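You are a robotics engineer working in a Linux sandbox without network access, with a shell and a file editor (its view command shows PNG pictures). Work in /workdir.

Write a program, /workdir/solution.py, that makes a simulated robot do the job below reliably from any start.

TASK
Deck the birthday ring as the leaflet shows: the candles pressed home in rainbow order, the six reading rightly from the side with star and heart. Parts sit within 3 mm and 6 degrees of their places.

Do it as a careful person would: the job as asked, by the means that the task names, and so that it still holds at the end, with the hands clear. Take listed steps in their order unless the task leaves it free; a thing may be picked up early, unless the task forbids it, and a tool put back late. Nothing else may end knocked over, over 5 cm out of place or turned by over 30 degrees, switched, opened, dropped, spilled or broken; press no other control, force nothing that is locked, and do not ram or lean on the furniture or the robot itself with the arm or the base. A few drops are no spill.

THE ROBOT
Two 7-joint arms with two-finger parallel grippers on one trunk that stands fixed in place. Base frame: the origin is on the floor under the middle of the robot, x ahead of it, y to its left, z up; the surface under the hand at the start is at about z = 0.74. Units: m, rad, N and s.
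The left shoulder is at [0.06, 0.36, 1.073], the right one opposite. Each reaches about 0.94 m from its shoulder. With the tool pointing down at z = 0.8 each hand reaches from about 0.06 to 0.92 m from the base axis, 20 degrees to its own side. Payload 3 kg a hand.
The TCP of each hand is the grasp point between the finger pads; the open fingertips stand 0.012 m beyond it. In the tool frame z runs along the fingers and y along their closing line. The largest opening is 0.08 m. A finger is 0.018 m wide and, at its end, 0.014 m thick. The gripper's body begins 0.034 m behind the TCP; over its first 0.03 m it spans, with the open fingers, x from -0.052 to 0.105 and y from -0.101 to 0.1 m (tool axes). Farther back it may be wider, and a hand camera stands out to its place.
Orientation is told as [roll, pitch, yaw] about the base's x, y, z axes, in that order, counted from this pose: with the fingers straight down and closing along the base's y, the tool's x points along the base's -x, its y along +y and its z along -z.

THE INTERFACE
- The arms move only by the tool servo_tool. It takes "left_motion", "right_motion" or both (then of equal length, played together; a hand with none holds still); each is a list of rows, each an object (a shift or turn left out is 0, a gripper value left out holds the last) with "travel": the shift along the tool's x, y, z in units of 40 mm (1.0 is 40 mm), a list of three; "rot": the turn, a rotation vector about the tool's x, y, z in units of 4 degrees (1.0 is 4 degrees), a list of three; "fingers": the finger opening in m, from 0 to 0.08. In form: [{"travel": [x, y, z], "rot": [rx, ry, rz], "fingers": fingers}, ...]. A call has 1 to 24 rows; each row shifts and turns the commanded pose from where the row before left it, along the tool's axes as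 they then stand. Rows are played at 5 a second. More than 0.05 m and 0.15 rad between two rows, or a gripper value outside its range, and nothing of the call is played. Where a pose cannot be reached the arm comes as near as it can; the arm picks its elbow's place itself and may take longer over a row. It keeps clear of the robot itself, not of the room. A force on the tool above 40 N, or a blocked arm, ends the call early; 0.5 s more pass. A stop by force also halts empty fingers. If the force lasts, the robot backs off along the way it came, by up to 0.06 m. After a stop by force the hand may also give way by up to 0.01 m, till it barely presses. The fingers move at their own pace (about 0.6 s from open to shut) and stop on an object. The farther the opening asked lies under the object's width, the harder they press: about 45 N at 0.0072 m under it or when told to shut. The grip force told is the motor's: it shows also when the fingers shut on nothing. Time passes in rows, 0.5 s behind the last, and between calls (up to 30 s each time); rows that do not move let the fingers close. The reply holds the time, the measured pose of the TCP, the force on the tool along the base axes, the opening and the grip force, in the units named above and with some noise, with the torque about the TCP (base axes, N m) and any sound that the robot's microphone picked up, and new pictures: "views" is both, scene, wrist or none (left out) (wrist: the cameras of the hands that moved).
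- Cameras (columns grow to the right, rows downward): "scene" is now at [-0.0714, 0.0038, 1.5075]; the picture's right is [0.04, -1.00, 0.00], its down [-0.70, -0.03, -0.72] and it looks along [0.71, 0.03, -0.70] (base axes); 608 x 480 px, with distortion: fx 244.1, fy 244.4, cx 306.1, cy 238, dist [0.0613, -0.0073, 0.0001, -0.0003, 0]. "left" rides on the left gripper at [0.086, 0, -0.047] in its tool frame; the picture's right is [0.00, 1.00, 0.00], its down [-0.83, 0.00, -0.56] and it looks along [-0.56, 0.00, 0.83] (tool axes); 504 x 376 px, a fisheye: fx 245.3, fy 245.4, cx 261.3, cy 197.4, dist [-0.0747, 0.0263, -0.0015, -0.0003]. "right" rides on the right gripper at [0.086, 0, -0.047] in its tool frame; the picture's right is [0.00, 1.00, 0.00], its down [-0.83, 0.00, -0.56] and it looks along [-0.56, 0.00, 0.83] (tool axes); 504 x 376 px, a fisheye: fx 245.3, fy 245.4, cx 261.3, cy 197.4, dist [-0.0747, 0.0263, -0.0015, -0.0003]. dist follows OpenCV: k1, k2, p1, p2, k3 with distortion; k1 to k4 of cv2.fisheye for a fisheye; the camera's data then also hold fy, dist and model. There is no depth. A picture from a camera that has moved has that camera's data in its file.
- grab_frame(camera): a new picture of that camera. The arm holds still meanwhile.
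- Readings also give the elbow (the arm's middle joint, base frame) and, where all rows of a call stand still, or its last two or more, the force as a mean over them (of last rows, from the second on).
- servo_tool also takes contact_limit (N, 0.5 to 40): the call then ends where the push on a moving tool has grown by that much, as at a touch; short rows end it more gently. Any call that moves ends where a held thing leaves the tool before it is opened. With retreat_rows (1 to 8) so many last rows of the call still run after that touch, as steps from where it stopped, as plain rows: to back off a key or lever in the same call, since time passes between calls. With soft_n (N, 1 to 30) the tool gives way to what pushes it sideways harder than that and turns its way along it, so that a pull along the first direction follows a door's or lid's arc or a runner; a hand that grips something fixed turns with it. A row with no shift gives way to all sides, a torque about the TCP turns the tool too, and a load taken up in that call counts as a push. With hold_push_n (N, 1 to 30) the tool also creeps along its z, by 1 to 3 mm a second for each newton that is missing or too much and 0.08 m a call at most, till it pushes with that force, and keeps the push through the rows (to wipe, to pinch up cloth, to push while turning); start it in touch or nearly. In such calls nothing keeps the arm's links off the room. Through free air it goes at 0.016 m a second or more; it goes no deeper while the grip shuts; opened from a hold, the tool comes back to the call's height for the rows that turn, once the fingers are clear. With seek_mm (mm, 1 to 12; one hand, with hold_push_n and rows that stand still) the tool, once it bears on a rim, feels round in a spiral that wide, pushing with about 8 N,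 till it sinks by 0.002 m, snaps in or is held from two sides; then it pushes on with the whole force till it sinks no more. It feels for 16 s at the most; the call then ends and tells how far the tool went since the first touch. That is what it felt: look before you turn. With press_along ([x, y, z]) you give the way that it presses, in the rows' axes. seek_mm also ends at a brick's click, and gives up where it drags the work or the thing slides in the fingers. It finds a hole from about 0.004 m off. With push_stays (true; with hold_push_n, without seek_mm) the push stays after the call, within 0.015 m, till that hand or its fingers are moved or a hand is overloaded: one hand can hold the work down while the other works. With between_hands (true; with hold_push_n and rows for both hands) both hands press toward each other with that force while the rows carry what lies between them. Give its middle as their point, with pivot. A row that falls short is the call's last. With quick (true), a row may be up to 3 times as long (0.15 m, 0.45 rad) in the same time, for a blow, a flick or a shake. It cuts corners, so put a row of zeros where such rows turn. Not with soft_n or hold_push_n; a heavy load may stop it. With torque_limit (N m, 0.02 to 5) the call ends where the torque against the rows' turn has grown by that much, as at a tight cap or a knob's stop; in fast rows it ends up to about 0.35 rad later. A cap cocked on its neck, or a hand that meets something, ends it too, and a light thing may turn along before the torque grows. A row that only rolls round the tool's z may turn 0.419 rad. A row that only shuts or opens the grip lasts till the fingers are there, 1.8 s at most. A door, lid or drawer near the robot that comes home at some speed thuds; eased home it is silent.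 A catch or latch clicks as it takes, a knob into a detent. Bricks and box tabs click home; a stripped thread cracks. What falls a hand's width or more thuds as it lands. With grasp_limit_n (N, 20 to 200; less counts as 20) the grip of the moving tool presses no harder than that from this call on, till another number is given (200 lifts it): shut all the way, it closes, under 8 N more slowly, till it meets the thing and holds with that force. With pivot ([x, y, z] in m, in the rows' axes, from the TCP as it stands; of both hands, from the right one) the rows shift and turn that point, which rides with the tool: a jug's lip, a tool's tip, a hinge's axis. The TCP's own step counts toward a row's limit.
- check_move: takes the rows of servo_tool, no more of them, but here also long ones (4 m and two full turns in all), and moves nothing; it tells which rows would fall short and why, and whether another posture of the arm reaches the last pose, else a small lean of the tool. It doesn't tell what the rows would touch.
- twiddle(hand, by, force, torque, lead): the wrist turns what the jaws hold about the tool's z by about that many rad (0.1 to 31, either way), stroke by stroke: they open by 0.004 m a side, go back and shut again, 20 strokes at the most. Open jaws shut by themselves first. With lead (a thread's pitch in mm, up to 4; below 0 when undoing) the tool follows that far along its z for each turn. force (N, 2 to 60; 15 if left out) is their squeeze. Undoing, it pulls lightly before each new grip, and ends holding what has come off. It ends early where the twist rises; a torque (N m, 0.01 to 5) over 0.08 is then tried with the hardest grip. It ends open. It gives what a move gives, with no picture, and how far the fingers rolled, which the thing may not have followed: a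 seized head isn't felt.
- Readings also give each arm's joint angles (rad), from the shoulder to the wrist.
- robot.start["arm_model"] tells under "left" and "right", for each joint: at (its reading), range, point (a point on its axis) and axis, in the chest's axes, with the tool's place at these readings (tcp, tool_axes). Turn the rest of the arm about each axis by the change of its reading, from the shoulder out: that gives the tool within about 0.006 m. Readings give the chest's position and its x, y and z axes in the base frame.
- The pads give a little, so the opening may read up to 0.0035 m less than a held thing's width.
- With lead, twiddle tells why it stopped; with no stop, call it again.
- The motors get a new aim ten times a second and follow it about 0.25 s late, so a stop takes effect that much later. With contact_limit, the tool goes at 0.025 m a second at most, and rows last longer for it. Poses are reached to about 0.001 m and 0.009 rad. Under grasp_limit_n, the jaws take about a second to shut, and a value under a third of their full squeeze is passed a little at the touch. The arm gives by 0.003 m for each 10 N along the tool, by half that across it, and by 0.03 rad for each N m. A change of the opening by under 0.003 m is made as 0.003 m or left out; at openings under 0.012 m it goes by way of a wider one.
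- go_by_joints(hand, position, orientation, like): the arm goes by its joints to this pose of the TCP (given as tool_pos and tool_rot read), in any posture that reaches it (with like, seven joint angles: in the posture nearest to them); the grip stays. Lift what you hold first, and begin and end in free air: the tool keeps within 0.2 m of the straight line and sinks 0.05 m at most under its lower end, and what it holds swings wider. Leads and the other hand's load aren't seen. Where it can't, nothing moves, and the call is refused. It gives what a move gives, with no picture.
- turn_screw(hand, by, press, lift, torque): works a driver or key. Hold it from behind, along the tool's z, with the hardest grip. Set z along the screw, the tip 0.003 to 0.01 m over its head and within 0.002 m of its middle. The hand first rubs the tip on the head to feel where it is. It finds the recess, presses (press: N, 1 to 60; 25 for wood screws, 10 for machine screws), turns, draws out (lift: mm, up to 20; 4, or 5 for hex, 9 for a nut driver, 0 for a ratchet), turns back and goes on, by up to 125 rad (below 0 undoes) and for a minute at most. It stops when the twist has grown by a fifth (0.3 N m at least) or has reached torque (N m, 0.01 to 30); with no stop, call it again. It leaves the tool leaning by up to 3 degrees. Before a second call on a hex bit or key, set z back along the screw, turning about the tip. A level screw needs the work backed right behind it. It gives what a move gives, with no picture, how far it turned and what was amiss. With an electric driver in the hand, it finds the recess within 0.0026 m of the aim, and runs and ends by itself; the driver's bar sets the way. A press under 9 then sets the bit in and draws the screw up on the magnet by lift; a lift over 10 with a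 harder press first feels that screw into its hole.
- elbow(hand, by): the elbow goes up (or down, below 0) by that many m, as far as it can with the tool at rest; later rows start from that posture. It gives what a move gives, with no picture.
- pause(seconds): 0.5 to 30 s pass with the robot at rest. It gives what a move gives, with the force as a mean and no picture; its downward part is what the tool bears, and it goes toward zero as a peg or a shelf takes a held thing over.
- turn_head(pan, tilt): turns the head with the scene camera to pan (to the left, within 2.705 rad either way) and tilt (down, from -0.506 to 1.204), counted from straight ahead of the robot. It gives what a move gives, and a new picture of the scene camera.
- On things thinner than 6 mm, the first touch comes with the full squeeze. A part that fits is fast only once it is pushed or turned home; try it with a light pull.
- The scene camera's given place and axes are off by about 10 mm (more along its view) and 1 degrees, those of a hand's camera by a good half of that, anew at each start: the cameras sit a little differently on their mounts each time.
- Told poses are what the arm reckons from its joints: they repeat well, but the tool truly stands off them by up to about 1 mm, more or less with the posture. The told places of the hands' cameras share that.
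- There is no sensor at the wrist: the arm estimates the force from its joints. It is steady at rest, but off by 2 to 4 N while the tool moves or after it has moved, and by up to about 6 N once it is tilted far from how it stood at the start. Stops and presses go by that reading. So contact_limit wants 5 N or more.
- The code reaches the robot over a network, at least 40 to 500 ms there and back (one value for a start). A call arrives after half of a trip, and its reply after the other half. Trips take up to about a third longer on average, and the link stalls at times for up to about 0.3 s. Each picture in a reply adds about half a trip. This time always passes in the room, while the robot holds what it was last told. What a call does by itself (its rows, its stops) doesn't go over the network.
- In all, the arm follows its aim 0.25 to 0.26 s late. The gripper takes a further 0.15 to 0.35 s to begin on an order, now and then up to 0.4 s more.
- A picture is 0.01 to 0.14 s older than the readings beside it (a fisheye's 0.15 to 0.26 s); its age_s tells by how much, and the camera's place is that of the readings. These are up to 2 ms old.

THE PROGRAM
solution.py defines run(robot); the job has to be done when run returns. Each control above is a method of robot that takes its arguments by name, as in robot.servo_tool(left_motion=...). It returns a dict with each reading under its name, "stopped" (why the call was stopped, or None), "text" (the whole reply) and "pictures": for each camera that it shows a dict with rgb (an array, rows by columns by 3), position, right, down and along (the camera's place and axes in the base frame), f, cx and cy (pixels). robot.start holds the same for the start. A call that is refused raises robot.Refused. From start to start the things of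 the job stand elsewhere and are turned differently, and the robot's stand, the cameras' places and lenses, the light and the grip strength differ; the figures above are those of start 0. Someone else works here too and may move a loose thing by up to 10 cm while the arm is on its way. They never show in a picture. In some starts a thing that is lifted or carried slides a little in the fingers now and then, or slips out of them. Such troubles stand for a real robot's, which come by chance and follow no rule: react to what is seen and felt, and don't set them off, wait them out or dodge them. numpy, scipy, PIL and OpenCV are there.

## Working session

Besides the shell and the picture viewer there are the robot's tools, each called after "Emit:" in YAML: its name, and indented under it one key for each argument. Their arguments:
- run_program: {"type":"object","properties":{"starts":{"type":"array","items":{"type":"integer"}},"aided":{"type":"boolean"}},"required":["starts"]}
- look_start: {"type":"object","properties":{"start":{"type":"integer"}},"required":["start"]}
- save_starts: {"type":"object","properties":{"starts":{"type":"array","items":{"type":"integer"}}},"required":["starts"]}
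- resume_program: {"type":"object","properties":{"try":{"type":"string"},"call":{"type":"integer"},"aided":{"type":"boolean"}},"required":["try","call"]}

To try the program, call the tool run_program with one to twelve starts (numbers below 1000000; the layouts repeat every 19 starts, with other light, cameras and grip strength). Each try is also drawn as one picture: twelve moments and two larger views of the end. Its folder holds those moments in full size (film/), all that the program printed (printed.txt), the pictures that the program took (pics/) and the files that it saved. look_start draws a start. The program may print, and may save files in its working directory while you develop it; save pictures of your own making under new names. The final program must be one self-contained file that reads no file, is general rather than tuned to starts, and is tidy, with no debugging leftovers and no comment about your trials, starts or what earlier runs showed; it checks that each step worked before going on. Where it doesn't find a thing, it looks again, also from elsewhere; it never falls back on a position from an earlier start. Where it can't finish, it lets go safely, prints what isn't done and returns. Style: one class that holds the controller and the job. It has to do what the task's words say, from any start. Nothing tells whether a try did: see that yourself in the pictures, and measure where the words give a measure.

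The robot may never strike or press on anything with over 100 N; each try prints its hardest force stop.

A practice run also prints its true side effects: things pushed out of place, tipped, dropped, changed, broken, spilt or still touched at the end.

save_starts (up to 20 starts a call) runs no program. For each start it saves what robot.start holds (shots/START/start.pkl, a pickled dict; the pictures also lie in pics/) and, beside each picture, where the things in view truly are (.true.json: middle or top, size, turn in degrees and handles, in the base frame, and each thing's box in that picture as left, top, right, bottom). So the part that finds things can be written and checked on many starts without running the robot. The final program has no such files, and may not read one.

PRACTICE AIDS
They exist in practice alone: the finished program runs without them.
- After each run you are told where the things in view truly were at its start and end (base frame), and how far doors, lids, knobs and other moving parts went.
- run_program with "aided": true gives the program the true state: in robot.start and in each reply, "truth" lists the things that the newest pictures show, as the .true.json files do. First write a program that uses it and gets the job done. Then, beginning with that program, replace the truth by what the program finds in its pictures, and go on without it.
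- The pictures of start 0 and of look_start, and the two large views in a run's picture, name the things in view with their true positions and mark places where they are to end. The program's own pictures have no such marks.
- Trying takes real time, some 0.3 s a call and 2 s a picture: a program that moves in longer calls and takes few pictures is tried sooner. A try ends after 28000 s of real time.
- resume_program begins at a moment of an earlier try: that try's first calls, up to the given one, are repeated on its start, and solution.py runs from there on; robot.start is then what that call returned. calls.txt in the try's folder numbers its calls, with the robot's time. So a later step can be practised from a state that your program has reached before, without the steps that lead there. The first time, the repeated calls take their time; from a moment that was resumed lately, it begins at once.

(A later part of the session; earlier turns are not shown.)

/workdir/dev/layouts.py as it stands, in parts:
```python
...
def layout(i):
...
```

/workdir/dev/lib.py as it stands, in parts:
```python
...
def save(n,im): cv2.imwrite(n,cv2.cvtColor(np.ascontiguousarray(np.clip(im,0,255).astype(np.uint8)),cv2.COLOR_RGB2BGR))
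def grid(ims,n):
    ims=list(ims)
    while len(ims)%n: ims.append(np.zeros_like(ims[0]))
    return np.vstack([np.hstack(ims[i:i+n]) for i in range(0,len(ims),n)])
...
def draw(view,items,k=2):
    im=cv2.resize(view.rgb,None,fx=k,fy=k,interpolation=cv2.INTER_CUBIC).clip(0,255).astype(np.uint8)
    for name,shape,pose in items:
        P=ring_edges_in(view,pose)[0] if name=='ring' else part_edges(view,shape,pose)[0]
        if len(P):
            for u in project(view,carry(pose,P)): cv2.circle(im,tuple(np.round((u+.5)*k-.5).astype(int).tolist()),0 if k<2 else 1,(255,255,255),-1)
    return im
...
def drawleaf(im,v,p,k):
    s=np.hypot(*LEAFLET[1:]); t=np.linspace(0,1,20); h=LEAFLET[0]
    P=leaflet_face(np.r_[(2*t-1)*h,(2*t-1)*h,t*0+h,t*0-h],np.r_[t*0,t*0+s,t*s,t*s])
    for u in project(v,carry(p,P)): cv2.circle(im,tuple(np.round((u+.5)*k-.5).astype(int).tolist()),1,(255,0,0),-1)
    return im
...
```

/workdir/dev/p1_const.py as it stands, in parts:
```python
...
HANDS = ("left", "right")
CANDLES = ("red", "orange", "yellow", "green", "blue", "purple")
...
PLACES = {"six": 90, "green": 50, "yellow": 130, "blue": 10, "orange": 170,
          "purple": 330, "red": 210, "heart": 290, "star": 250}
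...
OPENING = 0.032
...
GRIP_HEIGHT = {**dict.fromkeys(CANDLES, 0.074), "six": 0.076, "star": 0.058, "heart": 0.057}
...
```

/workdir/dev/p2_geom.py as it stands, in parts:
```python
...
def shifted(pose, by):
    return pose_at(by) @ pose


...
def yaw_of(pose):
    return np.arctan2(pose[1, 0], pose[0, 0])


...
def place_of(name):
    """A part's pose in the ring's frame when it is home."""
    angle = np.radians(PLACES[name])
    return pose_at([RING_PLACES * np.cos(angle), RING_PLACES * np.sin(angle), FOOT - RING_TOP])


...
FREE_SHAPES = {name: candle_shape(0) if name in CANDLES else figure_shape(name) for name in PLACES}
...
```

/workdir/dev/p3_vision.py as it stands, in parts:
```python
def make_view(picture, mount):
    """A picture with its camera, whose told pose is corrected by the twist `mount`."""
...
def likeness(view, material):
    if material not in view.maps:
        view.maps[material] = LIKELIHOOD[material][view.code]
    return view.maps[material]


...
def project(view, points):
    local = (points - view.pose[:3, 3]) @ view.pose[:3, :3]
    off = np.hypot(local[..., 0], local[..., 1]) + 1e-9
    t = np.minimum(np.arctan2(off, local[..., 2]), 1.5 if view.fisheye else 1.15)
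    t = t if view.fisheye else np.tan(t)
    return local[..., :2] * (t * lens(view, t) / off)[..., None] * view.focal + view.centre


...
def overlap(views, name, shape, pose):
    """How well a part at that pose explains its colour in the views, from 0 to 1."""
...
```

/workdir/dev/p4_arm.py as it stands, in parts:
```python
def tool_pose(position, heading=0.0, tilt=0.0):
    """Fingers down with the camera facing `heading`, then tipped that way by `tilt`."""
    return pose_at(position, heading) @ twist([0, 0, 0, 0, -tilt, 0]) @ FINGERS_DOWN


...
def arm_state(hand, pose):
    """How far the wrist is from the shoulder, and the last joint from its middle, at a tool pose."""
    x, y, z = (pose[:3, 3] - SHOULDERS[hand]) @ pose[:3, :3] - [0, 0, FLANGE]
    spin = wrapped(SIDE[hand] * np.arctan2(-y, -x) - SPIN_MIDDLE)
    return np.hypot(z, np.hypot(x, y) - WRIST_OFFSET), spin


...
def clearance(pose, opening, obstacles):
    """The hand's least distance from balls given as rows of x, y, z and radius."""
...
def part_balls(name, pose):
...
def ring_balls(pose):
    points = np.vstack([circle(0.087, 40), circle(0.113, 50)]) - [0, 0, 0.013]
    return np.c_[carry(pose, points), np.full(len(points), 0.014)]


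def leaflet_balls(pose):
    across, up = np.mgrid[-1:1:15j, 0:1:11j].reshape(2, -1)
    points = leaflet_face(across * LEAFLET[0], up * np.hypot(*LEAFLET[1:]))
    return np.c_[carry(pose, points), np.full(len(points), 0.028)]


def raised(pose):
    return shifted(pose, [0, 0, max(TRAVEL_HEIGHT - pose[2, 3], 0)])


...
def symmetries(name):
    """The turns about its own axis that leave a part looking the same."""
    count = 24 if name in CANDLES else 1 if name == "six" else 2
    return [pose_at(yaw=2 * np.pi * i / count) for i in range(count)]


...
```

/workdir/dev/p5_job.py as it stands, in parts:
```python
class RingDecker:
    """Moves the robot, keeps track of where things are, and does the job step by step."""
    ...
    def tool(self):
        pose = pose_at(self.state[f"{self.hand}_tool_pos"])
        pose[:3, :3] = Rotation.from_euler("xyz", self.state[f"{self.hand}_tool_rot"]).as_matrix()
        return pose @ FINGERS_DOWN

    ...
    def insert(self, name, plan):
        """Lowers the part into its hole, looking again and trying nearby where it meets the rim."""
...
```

```bash
cd /workdir && sed -n 150,330p runs/010_start2/trace.txt | cut -c1-150
```

```text
  held <-1.6 0.4 72.9 y-119.8 l1.3> moved 0.0005075
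    fit ring <559.1 99.8 766.5 y-97.7 l0.2> met 0.65
    fit ring <559.0 99.7 766.3 y0.0 l0.1> met 0.29
    fit ring <559.0 99.8 766.3 y66.0 l0.2> met 0.36
  aim green -> <626.5 25.9 842.1 y-82.5 l1.3>
  ~1 r <626.7 26.6 841.3 y-82.1 l1.5> F[-0.2, -0.1, -0.9] w0.0149 t119   
  ~1 r <626.4 25.5 842.2 y-82.6 l1.1> F[0.4, 1.5, 0.5] w0.0149 t120   
  ~1 r <626.5 25.9 842.4 y-82.6 l1.5> F[-0.4, 0.0, -2.2] w0.0149 t121   
  ~1 r <626.2 26.2 842.4 y-82.6 l1.5> F[-0.7, 0.4, -1.7] w0.0149 t122   
  ~12 r <627.0 26.0 825.4 y-82.6 l1.5> F[-1.5, 0.8, -1.5] w0.0149 t125 {'contact_limit': 8} stopped in row 12 (right hand): the force on the tool chan
 insert green -> True
 PRESS_HOME green plan(right green 0.2)
  ~6 r <627.2 26.3 824.3 y-82.5 l1.3> F[-1.3, 1.9, -2.7] w0.0149 t126 {'contact_limit': 15} stopped in row 6 (right hand): the force on the tool chang
  ~3 r <626.3 25.4 825.1 y-82.5 l1.3> F[0.1, 1.8, 0.9] w0.0319 t128   
  ~4 r <626.5 25.7 875.6 y-82.5 l1.4> F[-0.4, 0.2, 0.5] w0.0319 t129   
 press_home green -> None
 ~1 r <626.6 25.8 875.6 y-82.5 l1.3> F[-0.5, 0.3, 0.7] w0.0319 t130 pic23  
   fit ring <559.2 99.6 766.4 y-97.6 l0.2> met 0.92
   fit green <626.9 24.1 750.1 y37.4 l1.3> met 0.75
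 sits green -> True
transfer green -> True
plan yellow -> plan(left yellow 0.2)
TRANSFER yellow plan(left yellow 0.2)
 PICK yellow plan(left yellow 0.2)
  ~20 r <359.3 -561.3 1059.7 y163.0 l0.2> F[0.0, 2.5, 0.8] w0.0799 t135   
  ~22 l <535.1 -141.9 876.0 y135.1 l0.1> F[-1.4, 0.4, 0.2] w0.0324 t140   
  ~1 l <535.3 -141.7 876.1 y135.1 l0.1> F[-0.5, 1.4, 0.0] w0.0324 t141 pic24  
    fit yellow <534.7 -141.4 750.5 y-0.0 l0.1> met 0.65
  locate yellow (np.False_,) True <534.7 -141.4 750.5 y-0.0 l0.1>
  ~11 l <534.9 -142.0 824.0 y135.1 l0.0> F[1.5, 2.4, 0.0] w0.0324 t144 {'contact_limit': 8}  
  ~3 l <535.7 -141.9 824.4 y135.1 l0.2> F[1.1, -0.4, 0.7] w0.0149 t145   
  ~1 l <535.7 -141.9 824.3 y135.1 l0.2> F[1.0, -0.4, 0.6] w0.0149 t146 pic25  
    fit yellow <534.2 -140.8 750.5 y0.0 l0.2> met 0.76
  ~4 l <535.5 -141.3 849.9 y135.1 l0.2> F[-1.1, 0.5, -0.1] w0.0149 t148   
  ~1 l <535.4 -141.5 849.7 y135.1 l0.2> F[-1.0, 0.5, 0.1] w0.0149 t148 pic26  
    fit yellow <535.6 -142.7 776.2 y-0.1 l1.7> met 0.81
  held <-1.2 -0.5 73.5 y135.2 l1.9> moved 0.002879
 pick yellow -> True
 APPROACH yellow plan(left yellow 0.2)
  ~14 l <644.4 151.2 960.9 y67.7 l2.2> F[-1.5, 0.6, 0.7] w0.0149 t152   
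  ~1 l <644.3 151.6 960.4 y67.4 l1.9> F[-0.3, 1.6, -0.4] w0.0149 t153 pic27  
    fit yellow <644.1 152.0 887.0 y-68.0 l0.4> met 0.68
  held <-2.1 -0.7 73.3 y135.4 l2.2> moved 0.0008917
    fit ring <559.6 100.0 765.9 y-98.0 l0.2> met 0.86
  aim yellow -> <644.5 152.2 844.1 y67.4 l2.2>
  ~3 l <645.0 152.1 874.4 y67.5 l2.3> F[0.3, -0.5, 0.5] w0.0149 t154   
  ~4 l <643.7 152.1 844.0 y67.5 l2.2> F[0.0, 0.7, 0.9] w0.0149 t156   
 approach yellow -> True
 INSERT yellow plan(left yellow 0.2)
  ~1 l <643.6 152.1 843.6 y67.5 l2.0> F[0.2, 0.0, 1.6] w0.0149 t156 pic28  
    fit yellow <643.8 152.8 769.5 y-68.0 l0.2> met 0.66
  held <-1.9 -0.6 74.1 y135.4 l1.9> moved 0.000806
    fit ring <559.9 100.4 765.9 y-97.8 l0.2> met 0.50
    fit ring <559.7 100.2 765.6 y0.0 l0.1> met 0.29
    fit ring <559.9 100.4 765.9 y-97.8 l0.2> met 0.51
  aim yellow -> <644.5 153.0 842.8 y67.7 l1.9>
  ~1 l <644.7 153.1 842.8 y67.5 l2.0> F[-0.9, 0.9, 0.2] w0.0149 t157   
  ~12 l <644.8 153.0 839.4 y67.5 l2.0> F[-1.6, 0.6, 0.9] w0.0149 t159 {'contact_limit': 8} stopped in row 5 (left hand): the force on the tool changed
  ~1 l <645.3 153.2 842.7 y68.0 l1.8> F[-0.4, 1.5, 0.7] w0.0149 t160   
  ~1 l <645.1 153.0 842.7 y68.0 l1.8> F[-0.5, 1.3, 0.6] w0.0149 t160 pic29  
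    fit yellow <644.3 153.2 768.0 y-67.5 l0.5> met 0.62
  held <-2.5 -0.8 74.6 y135.4 l2.2> moved 0.0007928
    fit ring <559.9 100.4 765.8 y-97.8 l0.1> met 0.46
    fit ring <559.9 100.3 765.8 y0.0 l0.1> met 0.30
    fit ring <559.9 100.4 765.9 y22.3 l0.2> met 0.54
  aim yellow -> <644.6 153.2 843.3 y67.7 l2.2>
  ~1 l <643.8 152.9 843.5 y67.5 l2.5> F[-0.5, 0.0, -1.5] w0.0149 t161   
  ~1 l <645.0 154.0 843.4 y67.5 l2.0> F[-0.5, -0.5, 0.2] w0.0149 t162   
  ~1 l <644.9 153.1 843.5 y67.5 l2.0> F[0.0, 0.0, 0.6] w0.0149 t163   
  ~1 l <644.3 153.1 843.1 y68.0 l2.0> F[-0.6, 0.2, 0.0] w0.0149 t164   
  ~12 l <644.3 152.6 825.4 y68.0 l2.7> F[-0.6, 0.0, 2.2] w0.0149 t167 {'contact_limit': 8} stopped in row 12 (left hand): the force on the tool change
 insert yellow -> True
 PRESS_HOME yellow plan(left yellow 0.2)
  ~6 l <644.8 152.3 825.1 y68.0 l2.7> F[-1.5, 1.9, 2.2] w0.0149 t168 {'contact_limit': 15} stopped in row 5 (left hand): the force on the tool changed
  ~8 l <644.8 153.4 823.9 y67.9 l2.4> F[-0.9, 2.5, 2.2] w0.0149 t170 {'contact_limit': 22} stopped in row 7 (left hand): the force on the tool changed
  ~3 l <644.7 153.0 823.8 y67.9 l2.4> F[0.0, 2.3, 0.7] w0.0317 t172   
  ~4 l <643.8 152.8 876.3 y68.0 l2.3> F[-1.3, 1.1, -0.1] w0.0317 t173   
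 press_home yellow -> None
 ~1 l <643.8 152.4 876.3 y67.9 l2.4> F[-1.5, 1.1, 0.2] w0.0317 t174 pic30  
   fit ring <559.7 100.4 766.0 y-97.8 l0.2> met 0.72
   fit yellow <644.3 154.5 749.4 y-67.8 l0.4> met 0.49
 sits yellow -> True
transfer yellow -> True
plan blue -> plan(right blue 0.2)
plan orange -> plan(left orange 0.3)
TRANSFER blue plan(right blue 0.2)
 PICK blue plan(right blue 0.2)
  ~23 l <360.0 559.8 1061.8 y-162.6 l0.2> F[0.1, -0.1, 0.4] w0.0794 t180   
  ~15 r <551.1 -190.2 875.9 y-120.2 l0.3> F[0.0, 1.9, -1.4] w0.0324 t183   
  ~1 r <550.9 -190.1 876.3 y-120.2 l0.2> F[0.3, 2.5, -1.2] w0.0324 t184 pic31  
    fit blue <550.7 -189.7 750.2 y-0.0 l0.1> met 0.79
  locate blue (np.False_,) True <550.7 -189.7 750.2 y-0.0 l0.1>
  ~11 r <551.2 -189.9 824.4 y-119.7 l0.3> F[-1.4, 1.6, 1.7] w0.0324 t187 {'contact_limit': 8}  
  ~3 r <551.2 -189.8 824.4 y-119.7 l0.3> F[-1.3, 1.7, 1.6] w0.0149 t188   
  ~1 r <551.2 -189.8 824.4 y-119.7 l0.3> F[-1.3, 1.7, 1.6] w0.0149 t189 pic32  
    fit blue <550.9 -190.0 750.3 y-0.0 l0.3> met 0.75
  ~4 r <551.3 -189.4 850.0 y-119.6 l0.3> F[0.4, 1.8, -1.2] w0.0149 t191   
  ~1 r <551.3 -189.6 850.1 y-119.7 l0.3> F[0.5, 1.9, -1.1] w0.0149 t191 pic33  
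    fit blue <551.9 -187.6 776.1 y-0.0 l1.4> met 0.77
  held <-2.4 0.3 74.0 y-119.7 l1.7> moved 0.002369
 pick blue -> True
 APPROACH blue plan(right blue 0.2)
  ~8 r <563.0 0.2 960.8 y-127.6 l1.5> F[-0.1, -0.1, -2.4] w0.0149 t194   
  ~1 r <563.1 0.0 960.6 y-127.6 l1.5> F[0.2, -0.8, -1.0] w0.0149 t194 pic34  
    fit blue <562.9 0.5 886.6 y-7.9 l0.2> met 0.69
  held <-2.3 0.6 74.0 y-119.7 l1.7> moved 0.0003556
    fit ring <559.1 99.9 766.4 y-97.7 l0.0> met 0.83
  aim blue -> <563.4 -0.3 845.4 y-127.4 l1.7>
  ~3 r <563.4 -0.5 875.1 y-127.6 l1.4> F[-0.2, 0.2, 0.8] w0.0149 t196   
  ~3 r <563.8 -0.5 845.4 y-127.1 l1.9> F[0.1, 0.0, -0.4] w0.0149 t197   
 approach blue -> True
 INSERT blue plan(right blue 0.2)
  ~1 r <563.7 -0.5 845.4 y-127.1 l1.9> F[0.1, 0.0, -0.6] w0.0149 t198 pic35  
    fit blue <563.5 -1.1 771.6 y-7.4 l0.4> met 0.72
  held <-1.8 0.3 73.8 y-119.7 l1.6> moved 0.0005974
    fit ring <559.2 99.9 766.4 y-97.7 l0.1> met 0.71
  aim blue -> <563.4 0.0 843.0 y-127.4 l1.6>
  ~1 r <563.4 0.3 843.1 y-127.6 l1.6> F[-0.8, 3.7, 0.1] w0.0149 t199   
  ~12 r <563.8 0.9 825.6 y-127.6 l1.5> F[0.3, 0.3, 0.0] w0.0149 t202 {'contact_limit': 8} stopped in row 12 (right hand): the force on the tool change
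 insert blue -> True
 PRESS_HOME blue plan(right blue 0.2)
  ~6 r <564.1 0.9 824.2 y-127.5 l1.4> F[-0.3, 0.9, -0.5] w0.0149 t203 {'contact_limit': 15} stopped in row 5 (right hand): the force on the tool chang
  ~3 r <564.2 0.7 824.6 y-127.5 l1.8> F[0.4, 0.3, 0.6] w0.0319 t205   
  ~4 r <563.7 0.6 876.4 y-127.5 l1.8> F[0.9, 1.2, -2.0] w0.0319 t206   
 press_home blue -> None
 ~1 r <563.8 0.4 876.2 y-127.5 l1.8> F[1.0, 1.2, -2.0] w0.0319 t207 pic36  
   fit ring <559.1 100.0 766.8 y-97.6 l0.1> met 0.79
   fit blue <562.5 -1.1 749.8 y-7.6 l1.8> met 0.81
 sits blue -> True
transfer blue -> True
plan orange -> plan(left orange 0.3)
TRANSFER orange plan(left orange 0.3)
 PICK orange plan(left orange 0.3)
  ~19 r <359.8 -560.6 1059.2 y163.0 l0.2> F[0.5, 1.3, -0.9] w0.0797 t212   
  ~24 l <565.6 -236.9 875.3 y135.1 l4.9> F[1.0, 0.9, -1.1] w0.0324 t218   
  ~1 l <565.7 -236.8 875.8 y135.1 l4.9> F[1.1, 0.9, -1.2] w0.0324 t219 pic37  
    fit orange <566.0 -236.4 749.9 y-0.0 l0.1> met 0.68
  locate orange (np.False_,) True <566.0 -236.4 749.9 y-0.0 l0.1>
  ~1 l <566.4 -235.7 877.6 y135.1 l4.9> F[-1.0, 0.9, 0.7] w0.0324 t220   
  ~1 l <566.1 -237.1 876.3 y134.7 l4.9> F[0.8, 0.7, 1.0] w0.0324 t220   
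  ~1 l <565.8 -236.3 877.4 y135.2 l4.9> F[-0.8, 0.9, 0.0] w0.0324 t221   
  ~1 l <565.8 -237.3 876.5 y134.7 l5.3> F[0.8, 0.1, 0.8] w0.0324 t222   
  ~11 l <566.1 -235.6 823.1 y135.3 l4.5> F[0.0, 1.3, 1.0] w0.0324 t225 {'contact_limit': 8}  
  ~1 l <565.7 -236.1 824.2 y134.8 l5.1> F[1.1, 0.8, 0.3] w0.0324 t225   
  ~3 l <565.7 -236.4 824.5 y134.9 l5.1> F[1.0, 0.0, 0.3] w0.0149 t227   
  ~1 l <565.7 -236.4 824.5 y134.9 l5.0> F[1.0, 0.1, 0.3] w0.0149 t228 pic38  
    fit orange <565.7 -236.6 749.8 y0.0 l0.1> met 0.74
  ~4 l <566.0 -236.8 850.8 y134.9 l5.0> F[-0.5, 0.5, 0.3] w0.0149 t229   
  ~1 l <566.1 -236.8 850.6 y134.9 l5.0> F[-0.4, 0.7, 0.2] w0.0149 t230 pic39  
    fit orange <567.1 -238.4 775.8 y0.1 l1.2> met 0.73
  held <4.6 -0.4 74.6 y134.8 l3.8> moved 0.001837
 pick orange -> True
 APPROACH orange plan(left orange 0.3)
  ~14 l <588.2 195.5 959.7 y112.2 l3.8> F[-0.6, 0.3, 1.5] w0.0149 t233   
  ~1 l <588.8 196.3 959.4 y112.3 l3.7> F[0.5, 1.8, 0.1] w0.0149 t234 pic40  
    fit orange <588.6 195.4 884.5 y-22.5 l0.6> met 0.74
  held <4.1 -0.6 74.8 y134.7 l3.3> moved 0.0005838
    fit ring <559.7 100.2 765.7 y-97.7 l0.0> met 0.84
  aim orange -> <590.1 195.7 845.5 y112.1 l3.3>
  ~3 l <590.0 195.2 875.5 y112.3 l3.3> F[-0.1, 0.5, 1.5] w0.0149 t236   
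  ~3 l <590.8 195.7 845.7 y111.8 l3.3> F[-0.6, 1.9, 0.7] w0.0149 t237   
 approach orange -> True
 INSERT orange plan(left orange 0.3)
  ~1 l <590.7 195.6 845.6 y111.8 l3.3> F[-1.0, 2.4, 0.1] w0.0149 t237 pic41  
    fit orange <590.6 195.5 763.5 y-22.9 l0.1> met 0.57
  held <4.7 -0.7 82.0 y134.7 l3.4> moved 0.007251
    fit ring <559.6 100.5 766.1 y-97.8 l0.1> met 0.76
  aim orange -> <590.5 195.9 851.0 y111.9 l3.4>
  ~1 l <590.2 196.1 851.3 y111.8 l3.3> F[-0.7, 1.8, 0.5] w0.0149 t238   
  ~1 l <590.3 196.0 851.2 y111.8 l3.3> F[-0.6, 1.4, 0.3] w0.0149 t239   
  ~12 l <590.5 195.3 827.6 y111.8 l3.3> F[-0.1, 0.9, -0.7] w0.0149 t242 {'contact_limit': 8}  
 insert orange -> True
 PRESS_HOME orange plan(left orange 0.3)
  ~6 l <591.0 195.6 824.7 y111.7 l3.5> F[-0.9, 1.8, 0.9] w0.0149 t244 {'contact_limit': 15} stopped in row 5 (left hand): the force on the tool change
  ~3 l <590.6 195.6 825.6 y112.2 l3.5> F[1.0, 1.8, -0.4] w0.0317 t245   
  ~4 l <590.8 196.0 876.4 y112.2 l3.5> F[1.2, 0.4, 0.6] w0.0317 t247   
 press_home orange -> None
 ~1 l <590.8 195.7 876.3 y112.2 l3.5> F[1.1, 0.4, 0.8] w0.0317 t247 pic42  
   fit ring <559.8 100.6 765.8 y-97.8 l0.1> met 0.80
   fit orange <590.3 196.1 750.7 y-22.8 l0.6> met 0.55
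 sits orange -> True
```

```bash
cd /workdir && cat /tmp/a.py; cat dev/lib.py; tail -32 runs/010_start2/trace.txt | cut -c1-150; grep -c snap runs/010_start2/trace.txt
```

```text
exec(open('/workdir/dev/lib.py').read())
W=pickle.load(open('dev/worlds.pkl','rb'))
for i,(ring,l,parts) in W.items():
    d=RingDecker(SimpleNamespace(start={})); d.ring,d.leaflet,d.parts=ring,l,dict(parts); o=f'{i}'; t0=time.time()
    for names in STEPS:
        for _ in range(5):
            plans={n:d.plan(n) for n in names if n not in d.done}
            if not plans: break
            n=max(plans,key=lambda p:round(min(plans[p].cost,99)/RELAY_COST)); p=plans[n]
            if p.cost==np.inf: o+=f' {n} NONE'; d.done.add(n); continue
            tool=ring@p.seat@p.grip; d.seats[n]=(p.place,p.seat); d.set_ring(ring)
            o+=f" {n[:3]}{'>'+p.place if p.place!=n else ''} {p.hand[0]}{-np.degrees(np.arcsin(tool[2,0])):.0f}"+(f"(c{p.cost:.1f} s{arm_state(p.hand,tool)[0]:.3f})" if p.cost>2.5 else '')
            if p.place==n: d.done.add(n)
    print(o.replace('-0',''),round(time.time()-t0,1))
import glob,pickle,sys,time,json
for f in sorted(glob.glob('/workdir/dev/p[1-5]_*.py')): exec(compile(open(f).read(),f,'exec'))
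np.set_printoptions(suppress=True,precision=2,linewidth=200)
def save(n,im): cv2.imwrite(n,cv2.cvtColor(np.ascontiguousarray(np.clip(im,0,255).astype(np.uint8)),cv2.COLOR_RGB2BGR))
def grid(ims,n):
    ims=list(ims)
    while len(ims)%n: ims.append(np.zeros_like(ims[0]))
    return np.vstack([np.hstack(ims[i:i+n]) for i in range(0,len(ims),n)])
def things(truth):
    out={}; cs=[t for t in truth if t['name']=='birthday candle']
    if len(cs)==6: out.update(zip(CANDLES,cs))
    for t in truth:
        k={'birthday ring':'ring','number six':'six','wooden star':'star','wooden heart':'heart','candle block':'block','figure holder':'holder','leaflet':'leaflet'}.get(t['name'])
        if k: out[k]=t
    return out
def wrapd(a): return (a+180)%360-180
def draw(view,items,k=2):
    im=cv2.resize(view.rgb,None,fx=k,fy=k,interpolation=cv2.INTER_CUBIC).clip(0,255).astype(np.uint8)
    for name,shape,pose in items:
        P=ring_edges_in(view,pose)[0] if name=='ring' else part_edges(view,shape,pose)[0]
        if len(P):
            for u in project(view,carry(pose,P)): cv2.circle(im,tuple(np.round((u+.5)*k-.5).astype(int).tolist()),0 if k<2 else 1,(255,255,255),-1)
    return im
def loadpic(png):
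    p=json.load(open(png[:-4]+'.json')); p['rgb']=cv2.imread(png)[...,::-1].copy(); return p
def standing(name):
    n=1 if name in CANDLES else 24 if name=='six' else 12
    return [pose_at([0,0,FOOT],np.radians(15*i)) for i in range(n)]
def drawleaf(im,v,p,k):
    s=np.hypot(*LEAFLET[1:]); t=np.linspace(0,1,20); h=LEAFLET[0]
    P=leaflet_face(np.r_[(2*t-1)*h,(2*t-1)*h,t*0+h,t*0-h],np.r_[t*0,t*0+s,t*s,t*s])
    for u in project(v,carry(p,P)): cv2.circle(im,tuple(np.round((u+.5)*k-.5).astype(int).tolist()),1,(255,0,0),-1)
    return im
sys.path.insert(0,'/workdir/dev'); from layouts import layout
 ~1 l <471.2 147.8 875.3 y82.8 l1.3> F[-0.6, 1.9, -0.8] w0.0319 t418 pic73  
   fit ring <560.5 100.9 766.2 y-97.6 l0.1> met 0.74
   fit star <471.8 147.2 750.4 y82.3 l0.2> met 0.63
 sits star -> True
transfer star -> True
INSPECT 
 ~20 l <522.0 92.2 960.4 y-166.9 l0.2> F[-0.7, 0.2, -0.1] w0.0799 t422   
 ~1 l <521.8 92.1 960.3 y-167.1 l0.2> F[-0.5, 0.2, -1.3] w0.0799 t423 pic74  
 ~12 l <545.8 137.4 961.0 y112.3 l0.2> F[-0.1, -0.3, -1.3] w0.0799 t426   
 ~1 l <545.7 137.8 961.1 y112.5 l0.2> F[-0.3, 0.0, -1.5] w0.0799 t427 pic75  
   fit ring <560.3 100.4 766.3 y-97.7 l0.0> met 0.74
   fit ring <560.0 100.5 766.1 y-97.7 l0.1> met 0.77
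   fit six <659.2 86.9 750.8 y-97.9 l0.4> met 0.74
 sits six -> True
   fit green <627.5 26.3 747.9 y-97.7 l1.0> met 0.67
 sits green -> True
   fit yellow <644.7 153.9 751.0 y-97.7 l0.4> met 0.55
 sits yellow -> True
   fit blue <564.0 0.4 748.1 y-97.7 l0.2> met 0.63
 sits blue -> True
   fit orange <590.4 196.0 750.9 y-97.7 l0.5> met 0.55
 sits orange -> True
   fit purple <498.5 21.4 749.1 y-97.7 l0.3> met 0.67
 sits purple -> True
   fit red <522.0 192.6 748.0 y-97.7 l0.8> met 0.69
 sits red -> True
   fit heart <462.2 79.1 749.4 y-97.2 l0.5> met 0.78
 sits heart -> True
   fit star <471.0 147.1 750.0 y-96.6 l0.5> met 0.68
 sits star -> True
inspect  -> []
~13 l <361.0 560.7 1059.5 y-162.8 l0.2> F[-0.4, 0.6, 1.6] w0.0799 t431   
6
```

```bash
cd /workdir && cat > /tmp/b.py <<'E'
exec(open('/workdir/dev/lib.py').read())
W=pickle.load(open('dev/worlds.pkl','rb'))
for i,(ring,l,parts) in W.items():
    print(i,'ring',ring[:2,3].round(3),round(np.degrees(yaw_of(ring))),'leaf',l[:2,3].round(3),round(np.degrees(yaw_of(l))),'six',parts['six'][:2,3].round(3),round(np.degrees(yaw_of(parts['six']))),'cand',np.mean([parts[c][:2,3] for c in CANDLES],0).round(3))
L=pickle.load(open('runs/010_start2/log.pkl','rb'))
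ims=[]
for n in (0,1,2,7,8,9):
    e=L[n]; v=make_view(e['reply']['pictures'][e['hand']],L[10 if e['hand']=='left' else 4]['mount'])
    im=draw(v,[],1); drawleaf(im,v,L[12]['leaflet'],1); ims.append(im)
save('v/a.png',grid(ims,3))
print([t for t in L[2]['reply']['truth'] if t['name']=='leaflet'])
E
python3 /tmp/b.py
```

```text
0 ring [0.74 0.13] -171 leaf [0.94 0.04] -1 six [0.79 0.41] -3 cand [ 0.7  -0.17]
1 ring [0.74 0.13] -13 leaf [0.89 0.2 ] -4 six [0.74 0.39] -21 cand [ 0.7  -0.15]
2 ring [0.56 0.1 ] -98 leaf [0.85 0.13] 3 six [0.64 0.39] -26 cand [ 0.58 -0.18]
3 ring [ 0.55 -0.01] 92 leaf [ 0.78 -0.06] 2 six [0.55 0.25] -24 cand [ 0.61 -0.32]
4 ring [ 0.74 -0.05] -169 leaf [ 0.94 -0.13] -3 six [0.8  0.22] -17 cand [ 0.75 -0.35]
5 ring [0.67 0.07] 93 leaf [0.87 0.11] -8 six [0.67 0.33] 18 cand [ 0.61 -0.18]
6 ring [ 0.64 -0.12] 90 leaf [0.85 0.04] -3 six [0.56 0.17] 2 cand [ 0.55 -0.37]
7 ring [ 0.71 -0.04] -74 leaf [ 0.97 -0.1 ] 0 six [0.82 0.25] 10 cand [ 0.81 -0.34]
8 ring [0.64 0.12] -175 leaf [0.91 0.03] 5 six [0.87 0.41] 32 cand [ 0.75 -0.13]
9 ring [0.6  0.07] -87 leaf [0.84 0.04] -1 six [0.51 0.33] -17 cand [ 0.53 -0.19]
10 ring [ 0.64 -0.02] -21 leaf [ 0.9  -0.06] -7 six [0.59 0.25] 8 cand [ 0.7 -0.3]
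11 ring [0.64 0.07] 89 leaf [0.82 0.02] 8 six [0.61 0.38] 12 cand [ 0.59 -0.21]
12 ring [ 0.58 -0.11] 169 leaf [ 0.81 -0.12] -3 six [0.62 0.15] -36 cand [ 0.71 -0.35]
13 ring [0.65 0.  ] -97 leaf [0.87 0.08] 6 six [0.72 0.33] -40 cand [ 0.64 -0.27]
14 ring [0.65 0.02] 159 leaf [ 0.82 -0.01] 0 six [0.8  0.32] 35 cand [ 0.7  -0.26]
15 ring [0.64 0.  ] -162 leaf [0.84 0.08] -6 six [0.73 0.34] -12 cand [ 0.74 -0.27]
16 ring [0.67 0.08] -167 leaf [0.87 0.19] -1 six [0.6  0.36] -28 cand [ 0.76 -0.19]
17 ring [ 0.6  -0.07] -106 leaf [0.79 0.02] -1 six [0.68 0.23] -29 cand [ 0.63 -0.38]
18 ring [0.63 0.07] 124 leaf [0.87 0.14] -10 six [0.69 0.36] 23 cand [ 0.79 -0.21]
[{'name': 'leaflet', 'centre': [0.891, 0.125, 0.873], 'size': [0.42, 0.193, 0.265], 'yaw': -85.0, 'tilt': 0, 'foot_top_z': [0.74, 1.005]}]
```

View /workdir/v/a.png

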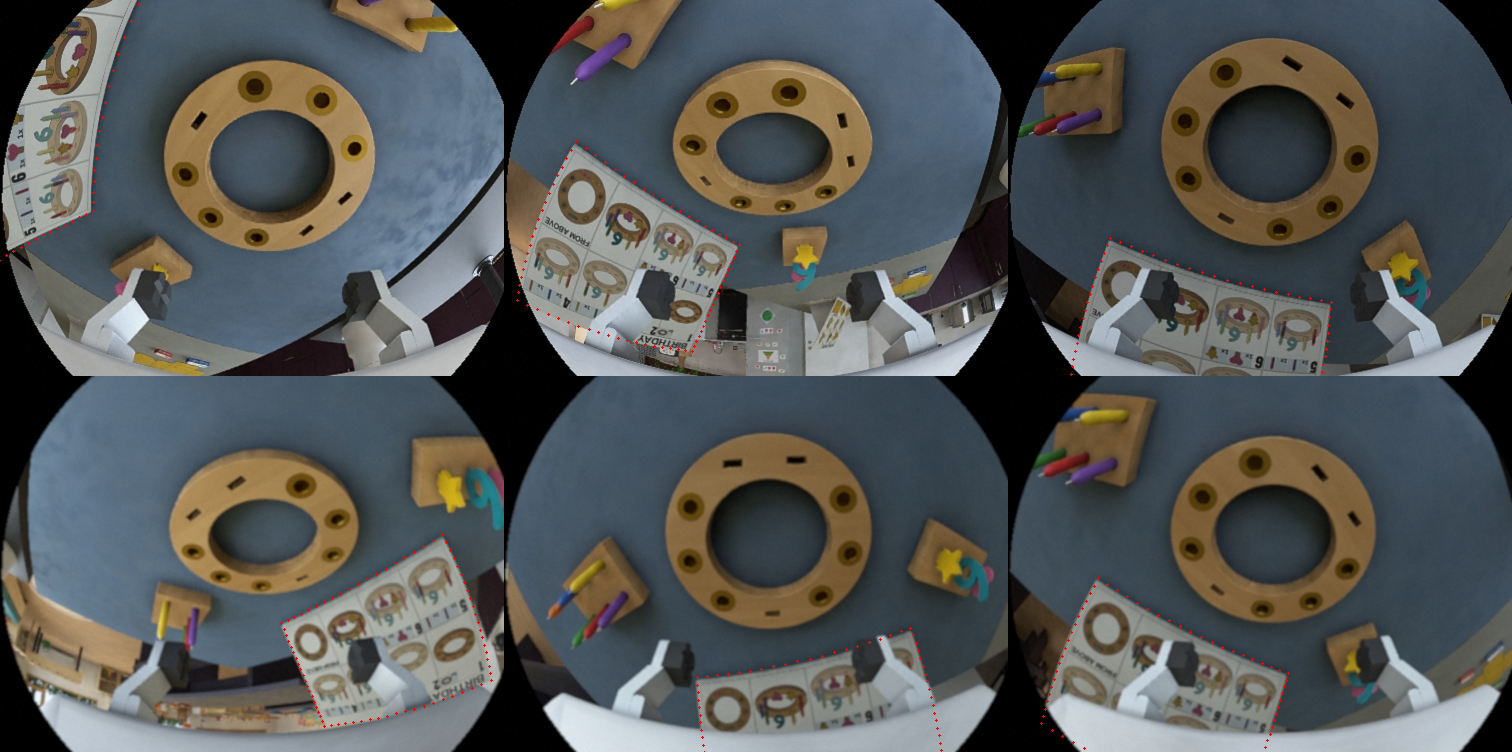

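```bash
cd /workdir && cat dev/layouts.py | head -40; cat > /tmp/b.py <<'E'
exec(open('/workdir/dev/lib.py').read())
W=pickle.load(open('dev/worlds.pkl','rb'))
for i,name in ((11,'heart'),(14,'star')):
    ring,l,parts=W[i]
    P={n:(ring@place_of(n) if n not in('heart','star') else parts[n]) for n in PLACES}
    if name=='star' and 0: P['heart']=ring@place_of('heart')
    print(i,name,(ring@place_of(name))[:3,3],l[:2,3])
    for hand in HANDS:
      for turn in symmetries(name):
        for tilt in (-20,-10,0,10,20):
            grip=tool_pose([0,0,GRIP_HEIGHT[name]],0,np.radians(tilt)); t=ring@place_of(name)@turn@grip
            o=np.vstack([part_balls(n,p) for n,p in P.items() if n!=name])
            print(' ',hand,round(np.degrees(yaw_of(turn))),tilt,np.round(arm_state(hand,t),2),'parts %.3f ring %.3f leaf %.3f %.3f'%(clearance(t,OPENING,o),clearance(t,OPENING,ring_balls(ring)),clearance(t,OPENING,leaflet_balls(l)),clearance(raised(t),OPENING,leaflet_balls(l))))
E
python3 /tmp/b.py
```

```text
import json, numpy as np
COL=['red','orange','yellow','green','blue','purple']
ANG=dict(six=90,yellow=130,orange=170,red=210,star=250,heart=290,purple=330,blue=10,green=50)
def layout(i):
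    best={}
    for c in ('scene','left','right'):
        t=json.load(open(f'/workdir/shots/{i}/pics/000_{c}.true.json'))['things']
        cs=[x for x in t if x['name']=='birthday candle']
        if len(cs)==6: best.update(zip(COL,cs))
        for x in t:
            k={'birthday ring':'ring','number six':'six','wooden star':'star','wooden heart':'heart','candle block':'block','figure holder':'holder','leaflet':'leaflet'}.get(x['name'])
            if k: best[k]=x
    return best
if __name__=='__main__':
  SH=dict(L=np.array([0.06,0.36]),R=np.array([0.06,-0.36]))
  for i in range(19):
    b=layout(i); r=b['ring']; out=[]
    for k,a in ANG.items():
        w=np.radians(a+r['yaw']); q=np.array(r['centre'][:2])+0.102*np.array([np.cos(w),np.sin(w)])
        p=np.array(b[k]['centre'][:2])
        d={h:(np.linalg.norm(p-s),np.linalg.norm(q-s)) for h,s in SH.items()}
        h=min(d,key=lambda h:max(d[h]))
        if max(d[h])>0.785: out.append(f"{k} L{d['L'][0]:.3f}/{d['L'][1]:.3f} R{d['R'][0]:.3f}/{d['R'][1]:.3f}")
    print(i,r['centre'][:2],r['yaw'],b.get('leaflet',{}).get('centre'),'\n     '+'\n     '.join(out) if out else '')
11 heart [0.73 0.11 0.75] [0.82 0.02]
  left 0 -20 [0.61 2.56] parts -0.009 ring 0.025 leaf -0.010 0.050
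  left 0 -10 [0.62 2.63] parts -0.003 ring 0.027 leaf -0.005 0.050
  left 0 0 [0.63 2.7 ] parts 0.006 ring 0.028 leaf -0.003 0.050
  left 0 10 [0.64 2.76] parts 0.015 ring 0.027 leaf -0.002 0.050
  left 0 20 [0.66 2.8 ] parts 0.014 ring 0.026 leaf -0.003 0.050
  left 180 -20 [ 0.66 -0.34] parts 0.030 ring 0.026 leaf -0.003 0.050
  left 180 -10 [ 0.64 -0.39] parts 0.023 ring 0.027 leaf -0.002 0.050
  left 180 0 [ 0.63 -0.44] parts 0.020 ring 0.028 leaf -0.003 0.050
  left 180 10 [ 0.62 -0.51] parts 0.015 ring 0.027 leaf -0.005 0.050
  left 180 20 [ 0.61 -0.59] parts 0.005 ring 0.025 leaf -0.010 0.050
  right 0 -20 [ 0.77 -0.1 ] parts -0.009 ring 0.025 leaf -0.010 0.050
  right 0 -10 [ 0.75 -0.12] parts -0.003 ring 0.027 leaf -0.005 0.050
  right 0 0 [ 0.73 -0.16] parts 0.006 ring 0.028 leaf -0.003 0.050
  right 0 10 [ 0.71 -0.22] parts 0.015 ring 0.027 leaf -0.002 0.050
  right 0 20 [ 0.7  -0.29] parts 0.014 ring 0.026 leaf -0.003 0.050
  right 180 -20 [0.7  2.85] parts 0.030 ring 0.026 leaf -0.003 0.050
  right 180 -10 [0.71 2.93] parts 0.023 ring 0.027 leaf -0.002 0.050
  right 180 0 [0.73 2.98] parts 0.020 ring 0.028 leaf -0.003 0.050
  right 180 10 [0.75 3.02] parts 0.015 ring 0.027 leaf -0.005 0.050
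  right 180 20 [0.77 3.04] parts 0.005 ring 0.025 leaf -0.010 0.050
14 star [0.71 0.09 0.75] [ 0.82 -0.01]
  left 0 -20 [ 0.56 -2.33] parts 0.030 ring 0.027 leaf 0.050 0.050
  left 0 -10 [ 0.59 -2.33] parts 0.024 ring 0.028 leaf 0.040 0.050
  left 0 0 [ 0.62 -2.34] parts 0.020 ring 0.029 leaf 0.024 0.050
  left 0 10 [ 0.66 -2.34] parts 0.016 ring 0.028 leaf 0.011 0.050
  left 0 20 [ 0.7  -2.34] parts 0.006 ring 0.026 leaf -0.001 0.050
  left 180 -20 [0.7 0.8] parts -0.009 ring 0.026 leaf 0.039 0.050
  left 180 -10 [0.66 0.8 ] parts -0.002 ring 0.028 leaf 0.050 0.050
  left 180 0 [0.62 0.81] parts 0.007 ring 0.029 leaf 0.050 0.050
  left 180 10 [0.59 0.81] parts 0.015 ring 0.028 leaf 0.050 0.050
  left 180 20 [0.56 0.81] parts 0.014 ring 0.027 leaf 0.050 0.050
  right 0 -20 [ 0.68 -1.25] parts 0.030 ring 0.027 leaf 0.050 0.050
  right 0 -10 [ 0.69 -1.33] parts 0.024 ring 0.028 leaf 0.040 0.050
  right 0 0 [ 0.71 -1.38] parts 0.020 ring 0.029 leaf 0.024 0.050
  right 0 10 [ 0.73 -1.42] parts 0.016 ring 0.028 leaf 0.011 0.050
  right 0 20 [ 0.75 -1.45] parts 0.006 ring 0.026 leaf -0.001 0.050
  right 180 -20 [0.75 1.69] parts -0.009 ring 0.026 leaf 0.039 0.050
  right 180 -10 [0.73 1.72] parts -0.002 ring 0.028 leaf 0.050 0.050
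  right 180 0 [0.71 1.76] parts 0.007 ring 0.029 leaf 0.050 0.050
  right 180 10 [0.69 1.82] parts 0.015 ring 0.028 leaf 0.050 0.050
  right 180 20 [0.68 1.89] parts 0.014 ring 0.027 leaf 0.050 0.050
```

```bash
cd /workdir && cat > /tmp/b.py <<'E'
exec(open('/workdir/dev/lib.py').read())
L=pickle.load(open('runs/010_start2/log.pkl','rb'))
ims=[]
for n,name in ((40,'orange'),(41,'orange'),(28,'yellow')):
    e=L[n]; v=make_view(e['reply']['pictures'][e['hand']],e['mount'])
    d=RingDecker(SimpleNamespace(start=e['reply'])); d.hand=e['hand']; p=d.tool@e['held']
    c=project(v,p[:3,3]).astype(int); x0,y0=c[0]-70,c[1]-50
    im=draw(v,[(name,FREE_SHAPES[name],p)],3)[3*y0:3*y0+450,3*x0:3*x0+420]; ims.append(im)
    lk=likeness(v,name)[y0:y0+150,x0:x0+140]; ims.append(cv2.resize(np.dstack([lk*255]*3),None,fx=3,fy=3).astype(np.uint8))
    print([round(overlap([v],name,FREE_SHAPES[name],shifted(p,[0,0,-s])),2) for s in np.arange(-0.012,0.04,0.004)])
save('v/a.png',grid(ims[::2]+ims[1::2],3))
E
python3 /tmp/b.py
```

```text
[np.float32(0.58), np.float32(0.61), np.float32(0.65), np.float32(0.68), np.float32(0.68), np.float32(0.67), np.float32(0.63), np.float32(0.59), np.float32(0.55), np.float32(0.52), np.float32(0.5), np.float32(0.48), np.float32(0.47)]
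[np.float32(0.52), np.float32(0.55), np.float32(0.6), np.float32(0.63), np.float32(0.66), np.float32(0.65), np.float32(0.63), np.float32(0.62), np.float32(0.61), np.float32(0.59), np.float32(0.57), np.float32(0.56), np.float32(0.54)]
[np.float32(0.5), np.float32(0.53), np.float32(0.58), np.float32(0.61), np.float32(0.62), np.float32(0.59), np.float32(0.56), np.float32(0.54), np.float32(0.53), np.float32(0.53), np.float32(0.52), np.float32(0.5), np.float32(0.49)]
```

View /workdir/v/a.png

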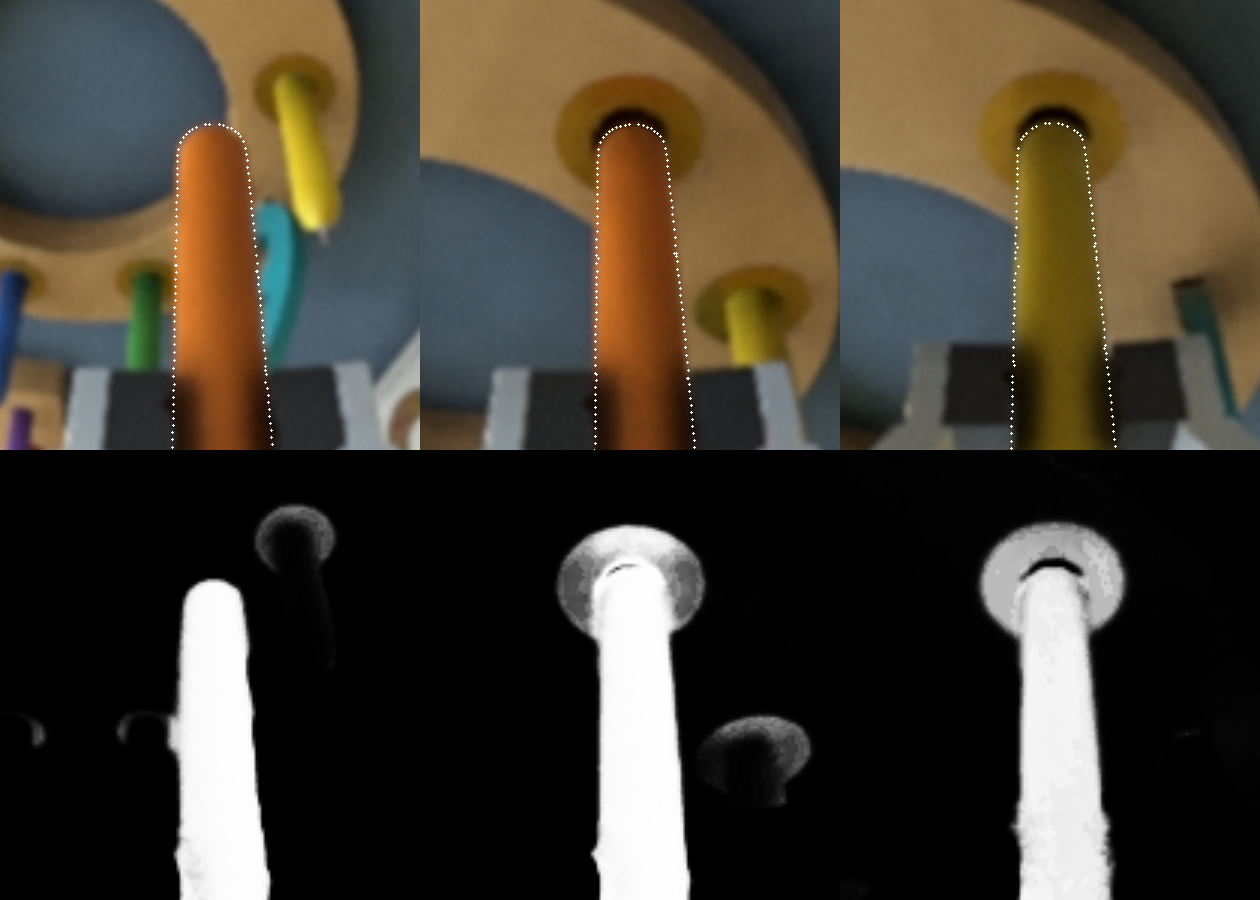

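```bash
cd /workdir && ls runs; grep -l "left the tool" runs/*/*.txt; grep -h "left the tool" runs/*/*.txt | cut -c1-260 | head; head -5 runs/010_start2/calls.txt | cut -c1-200; python3 - <<'E'
import sys; sys.path.insert(0,'dev')
from layouts import layout
for i in range(19):
    b=layout(i); print(i,[ (k,b[k]['centre'][:2],b[k]['yaw']) for k in ('leaflet',) if k in b],[ (k,b[k]['size']) for k in ('block','holder') if k in b and i<2])
E
```

```text
002_start2
003_start2
004_start2
005_start2
006_start10
006_start11
006_start12
006_start15
006_start17
006_start18
006_start21
006_start22
006_start3
006_start5
006_start6
006_start9
007_start5
008_start0
008_start1
008_start2
008_start3
008_start4
008_start5
008_start6
008_start7
008_start8
008_start9
009_start0
009_start7
010_start2
runs/006_start11/printed.txt
runs/006_start5/printed.txt
STOP stopped in row 3 (right hand): the held thing left the tool; the commanded pose is now the measured one
STOP stopped in row 3 (right hand): the held thing left the tool; the commanded pose is now the measured one
STOP stopped in row 3 (left hand): the held thing left the tool; the commanded pose is now the measured one
1 2.8 s servo_tool
2 6.3 s servo_tool
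3 6.4 s grab_frame
4 12.5 s servo_tool
5 14.1 s servo_tool
0 [] [('block', [0.15, 0.11, 0.028]), ('holder', [0.16, 0.09, 0.026])]
1 [] [('block', [0.15, 0.11, 0.028]), ('holder', [0.16, 0.09, 0.026])]
2 [('leaflet', [0.891, 0.125], -85.0)] []
3 [('leaflet', [0.859, -0.056], -87.0)] []
4 [] []
5 [] []
6 [('leaflet', [0.911, 0.024], -94.0)] []
7 [] []
8 [] []
9 [] []
10 [] []
11 [] []
12 [] []
13 [('leaflet', [0.961, 0.096], -86.0)] []
14 [] []
15 [('leaflet', [0.946, 0.079], -96.0)] []
16 [] []
17 [('leaflet', [0.905, -0.005], -93.0)] []
18 [('leaflet', [0.945, 0.133], -92.0)] []
```

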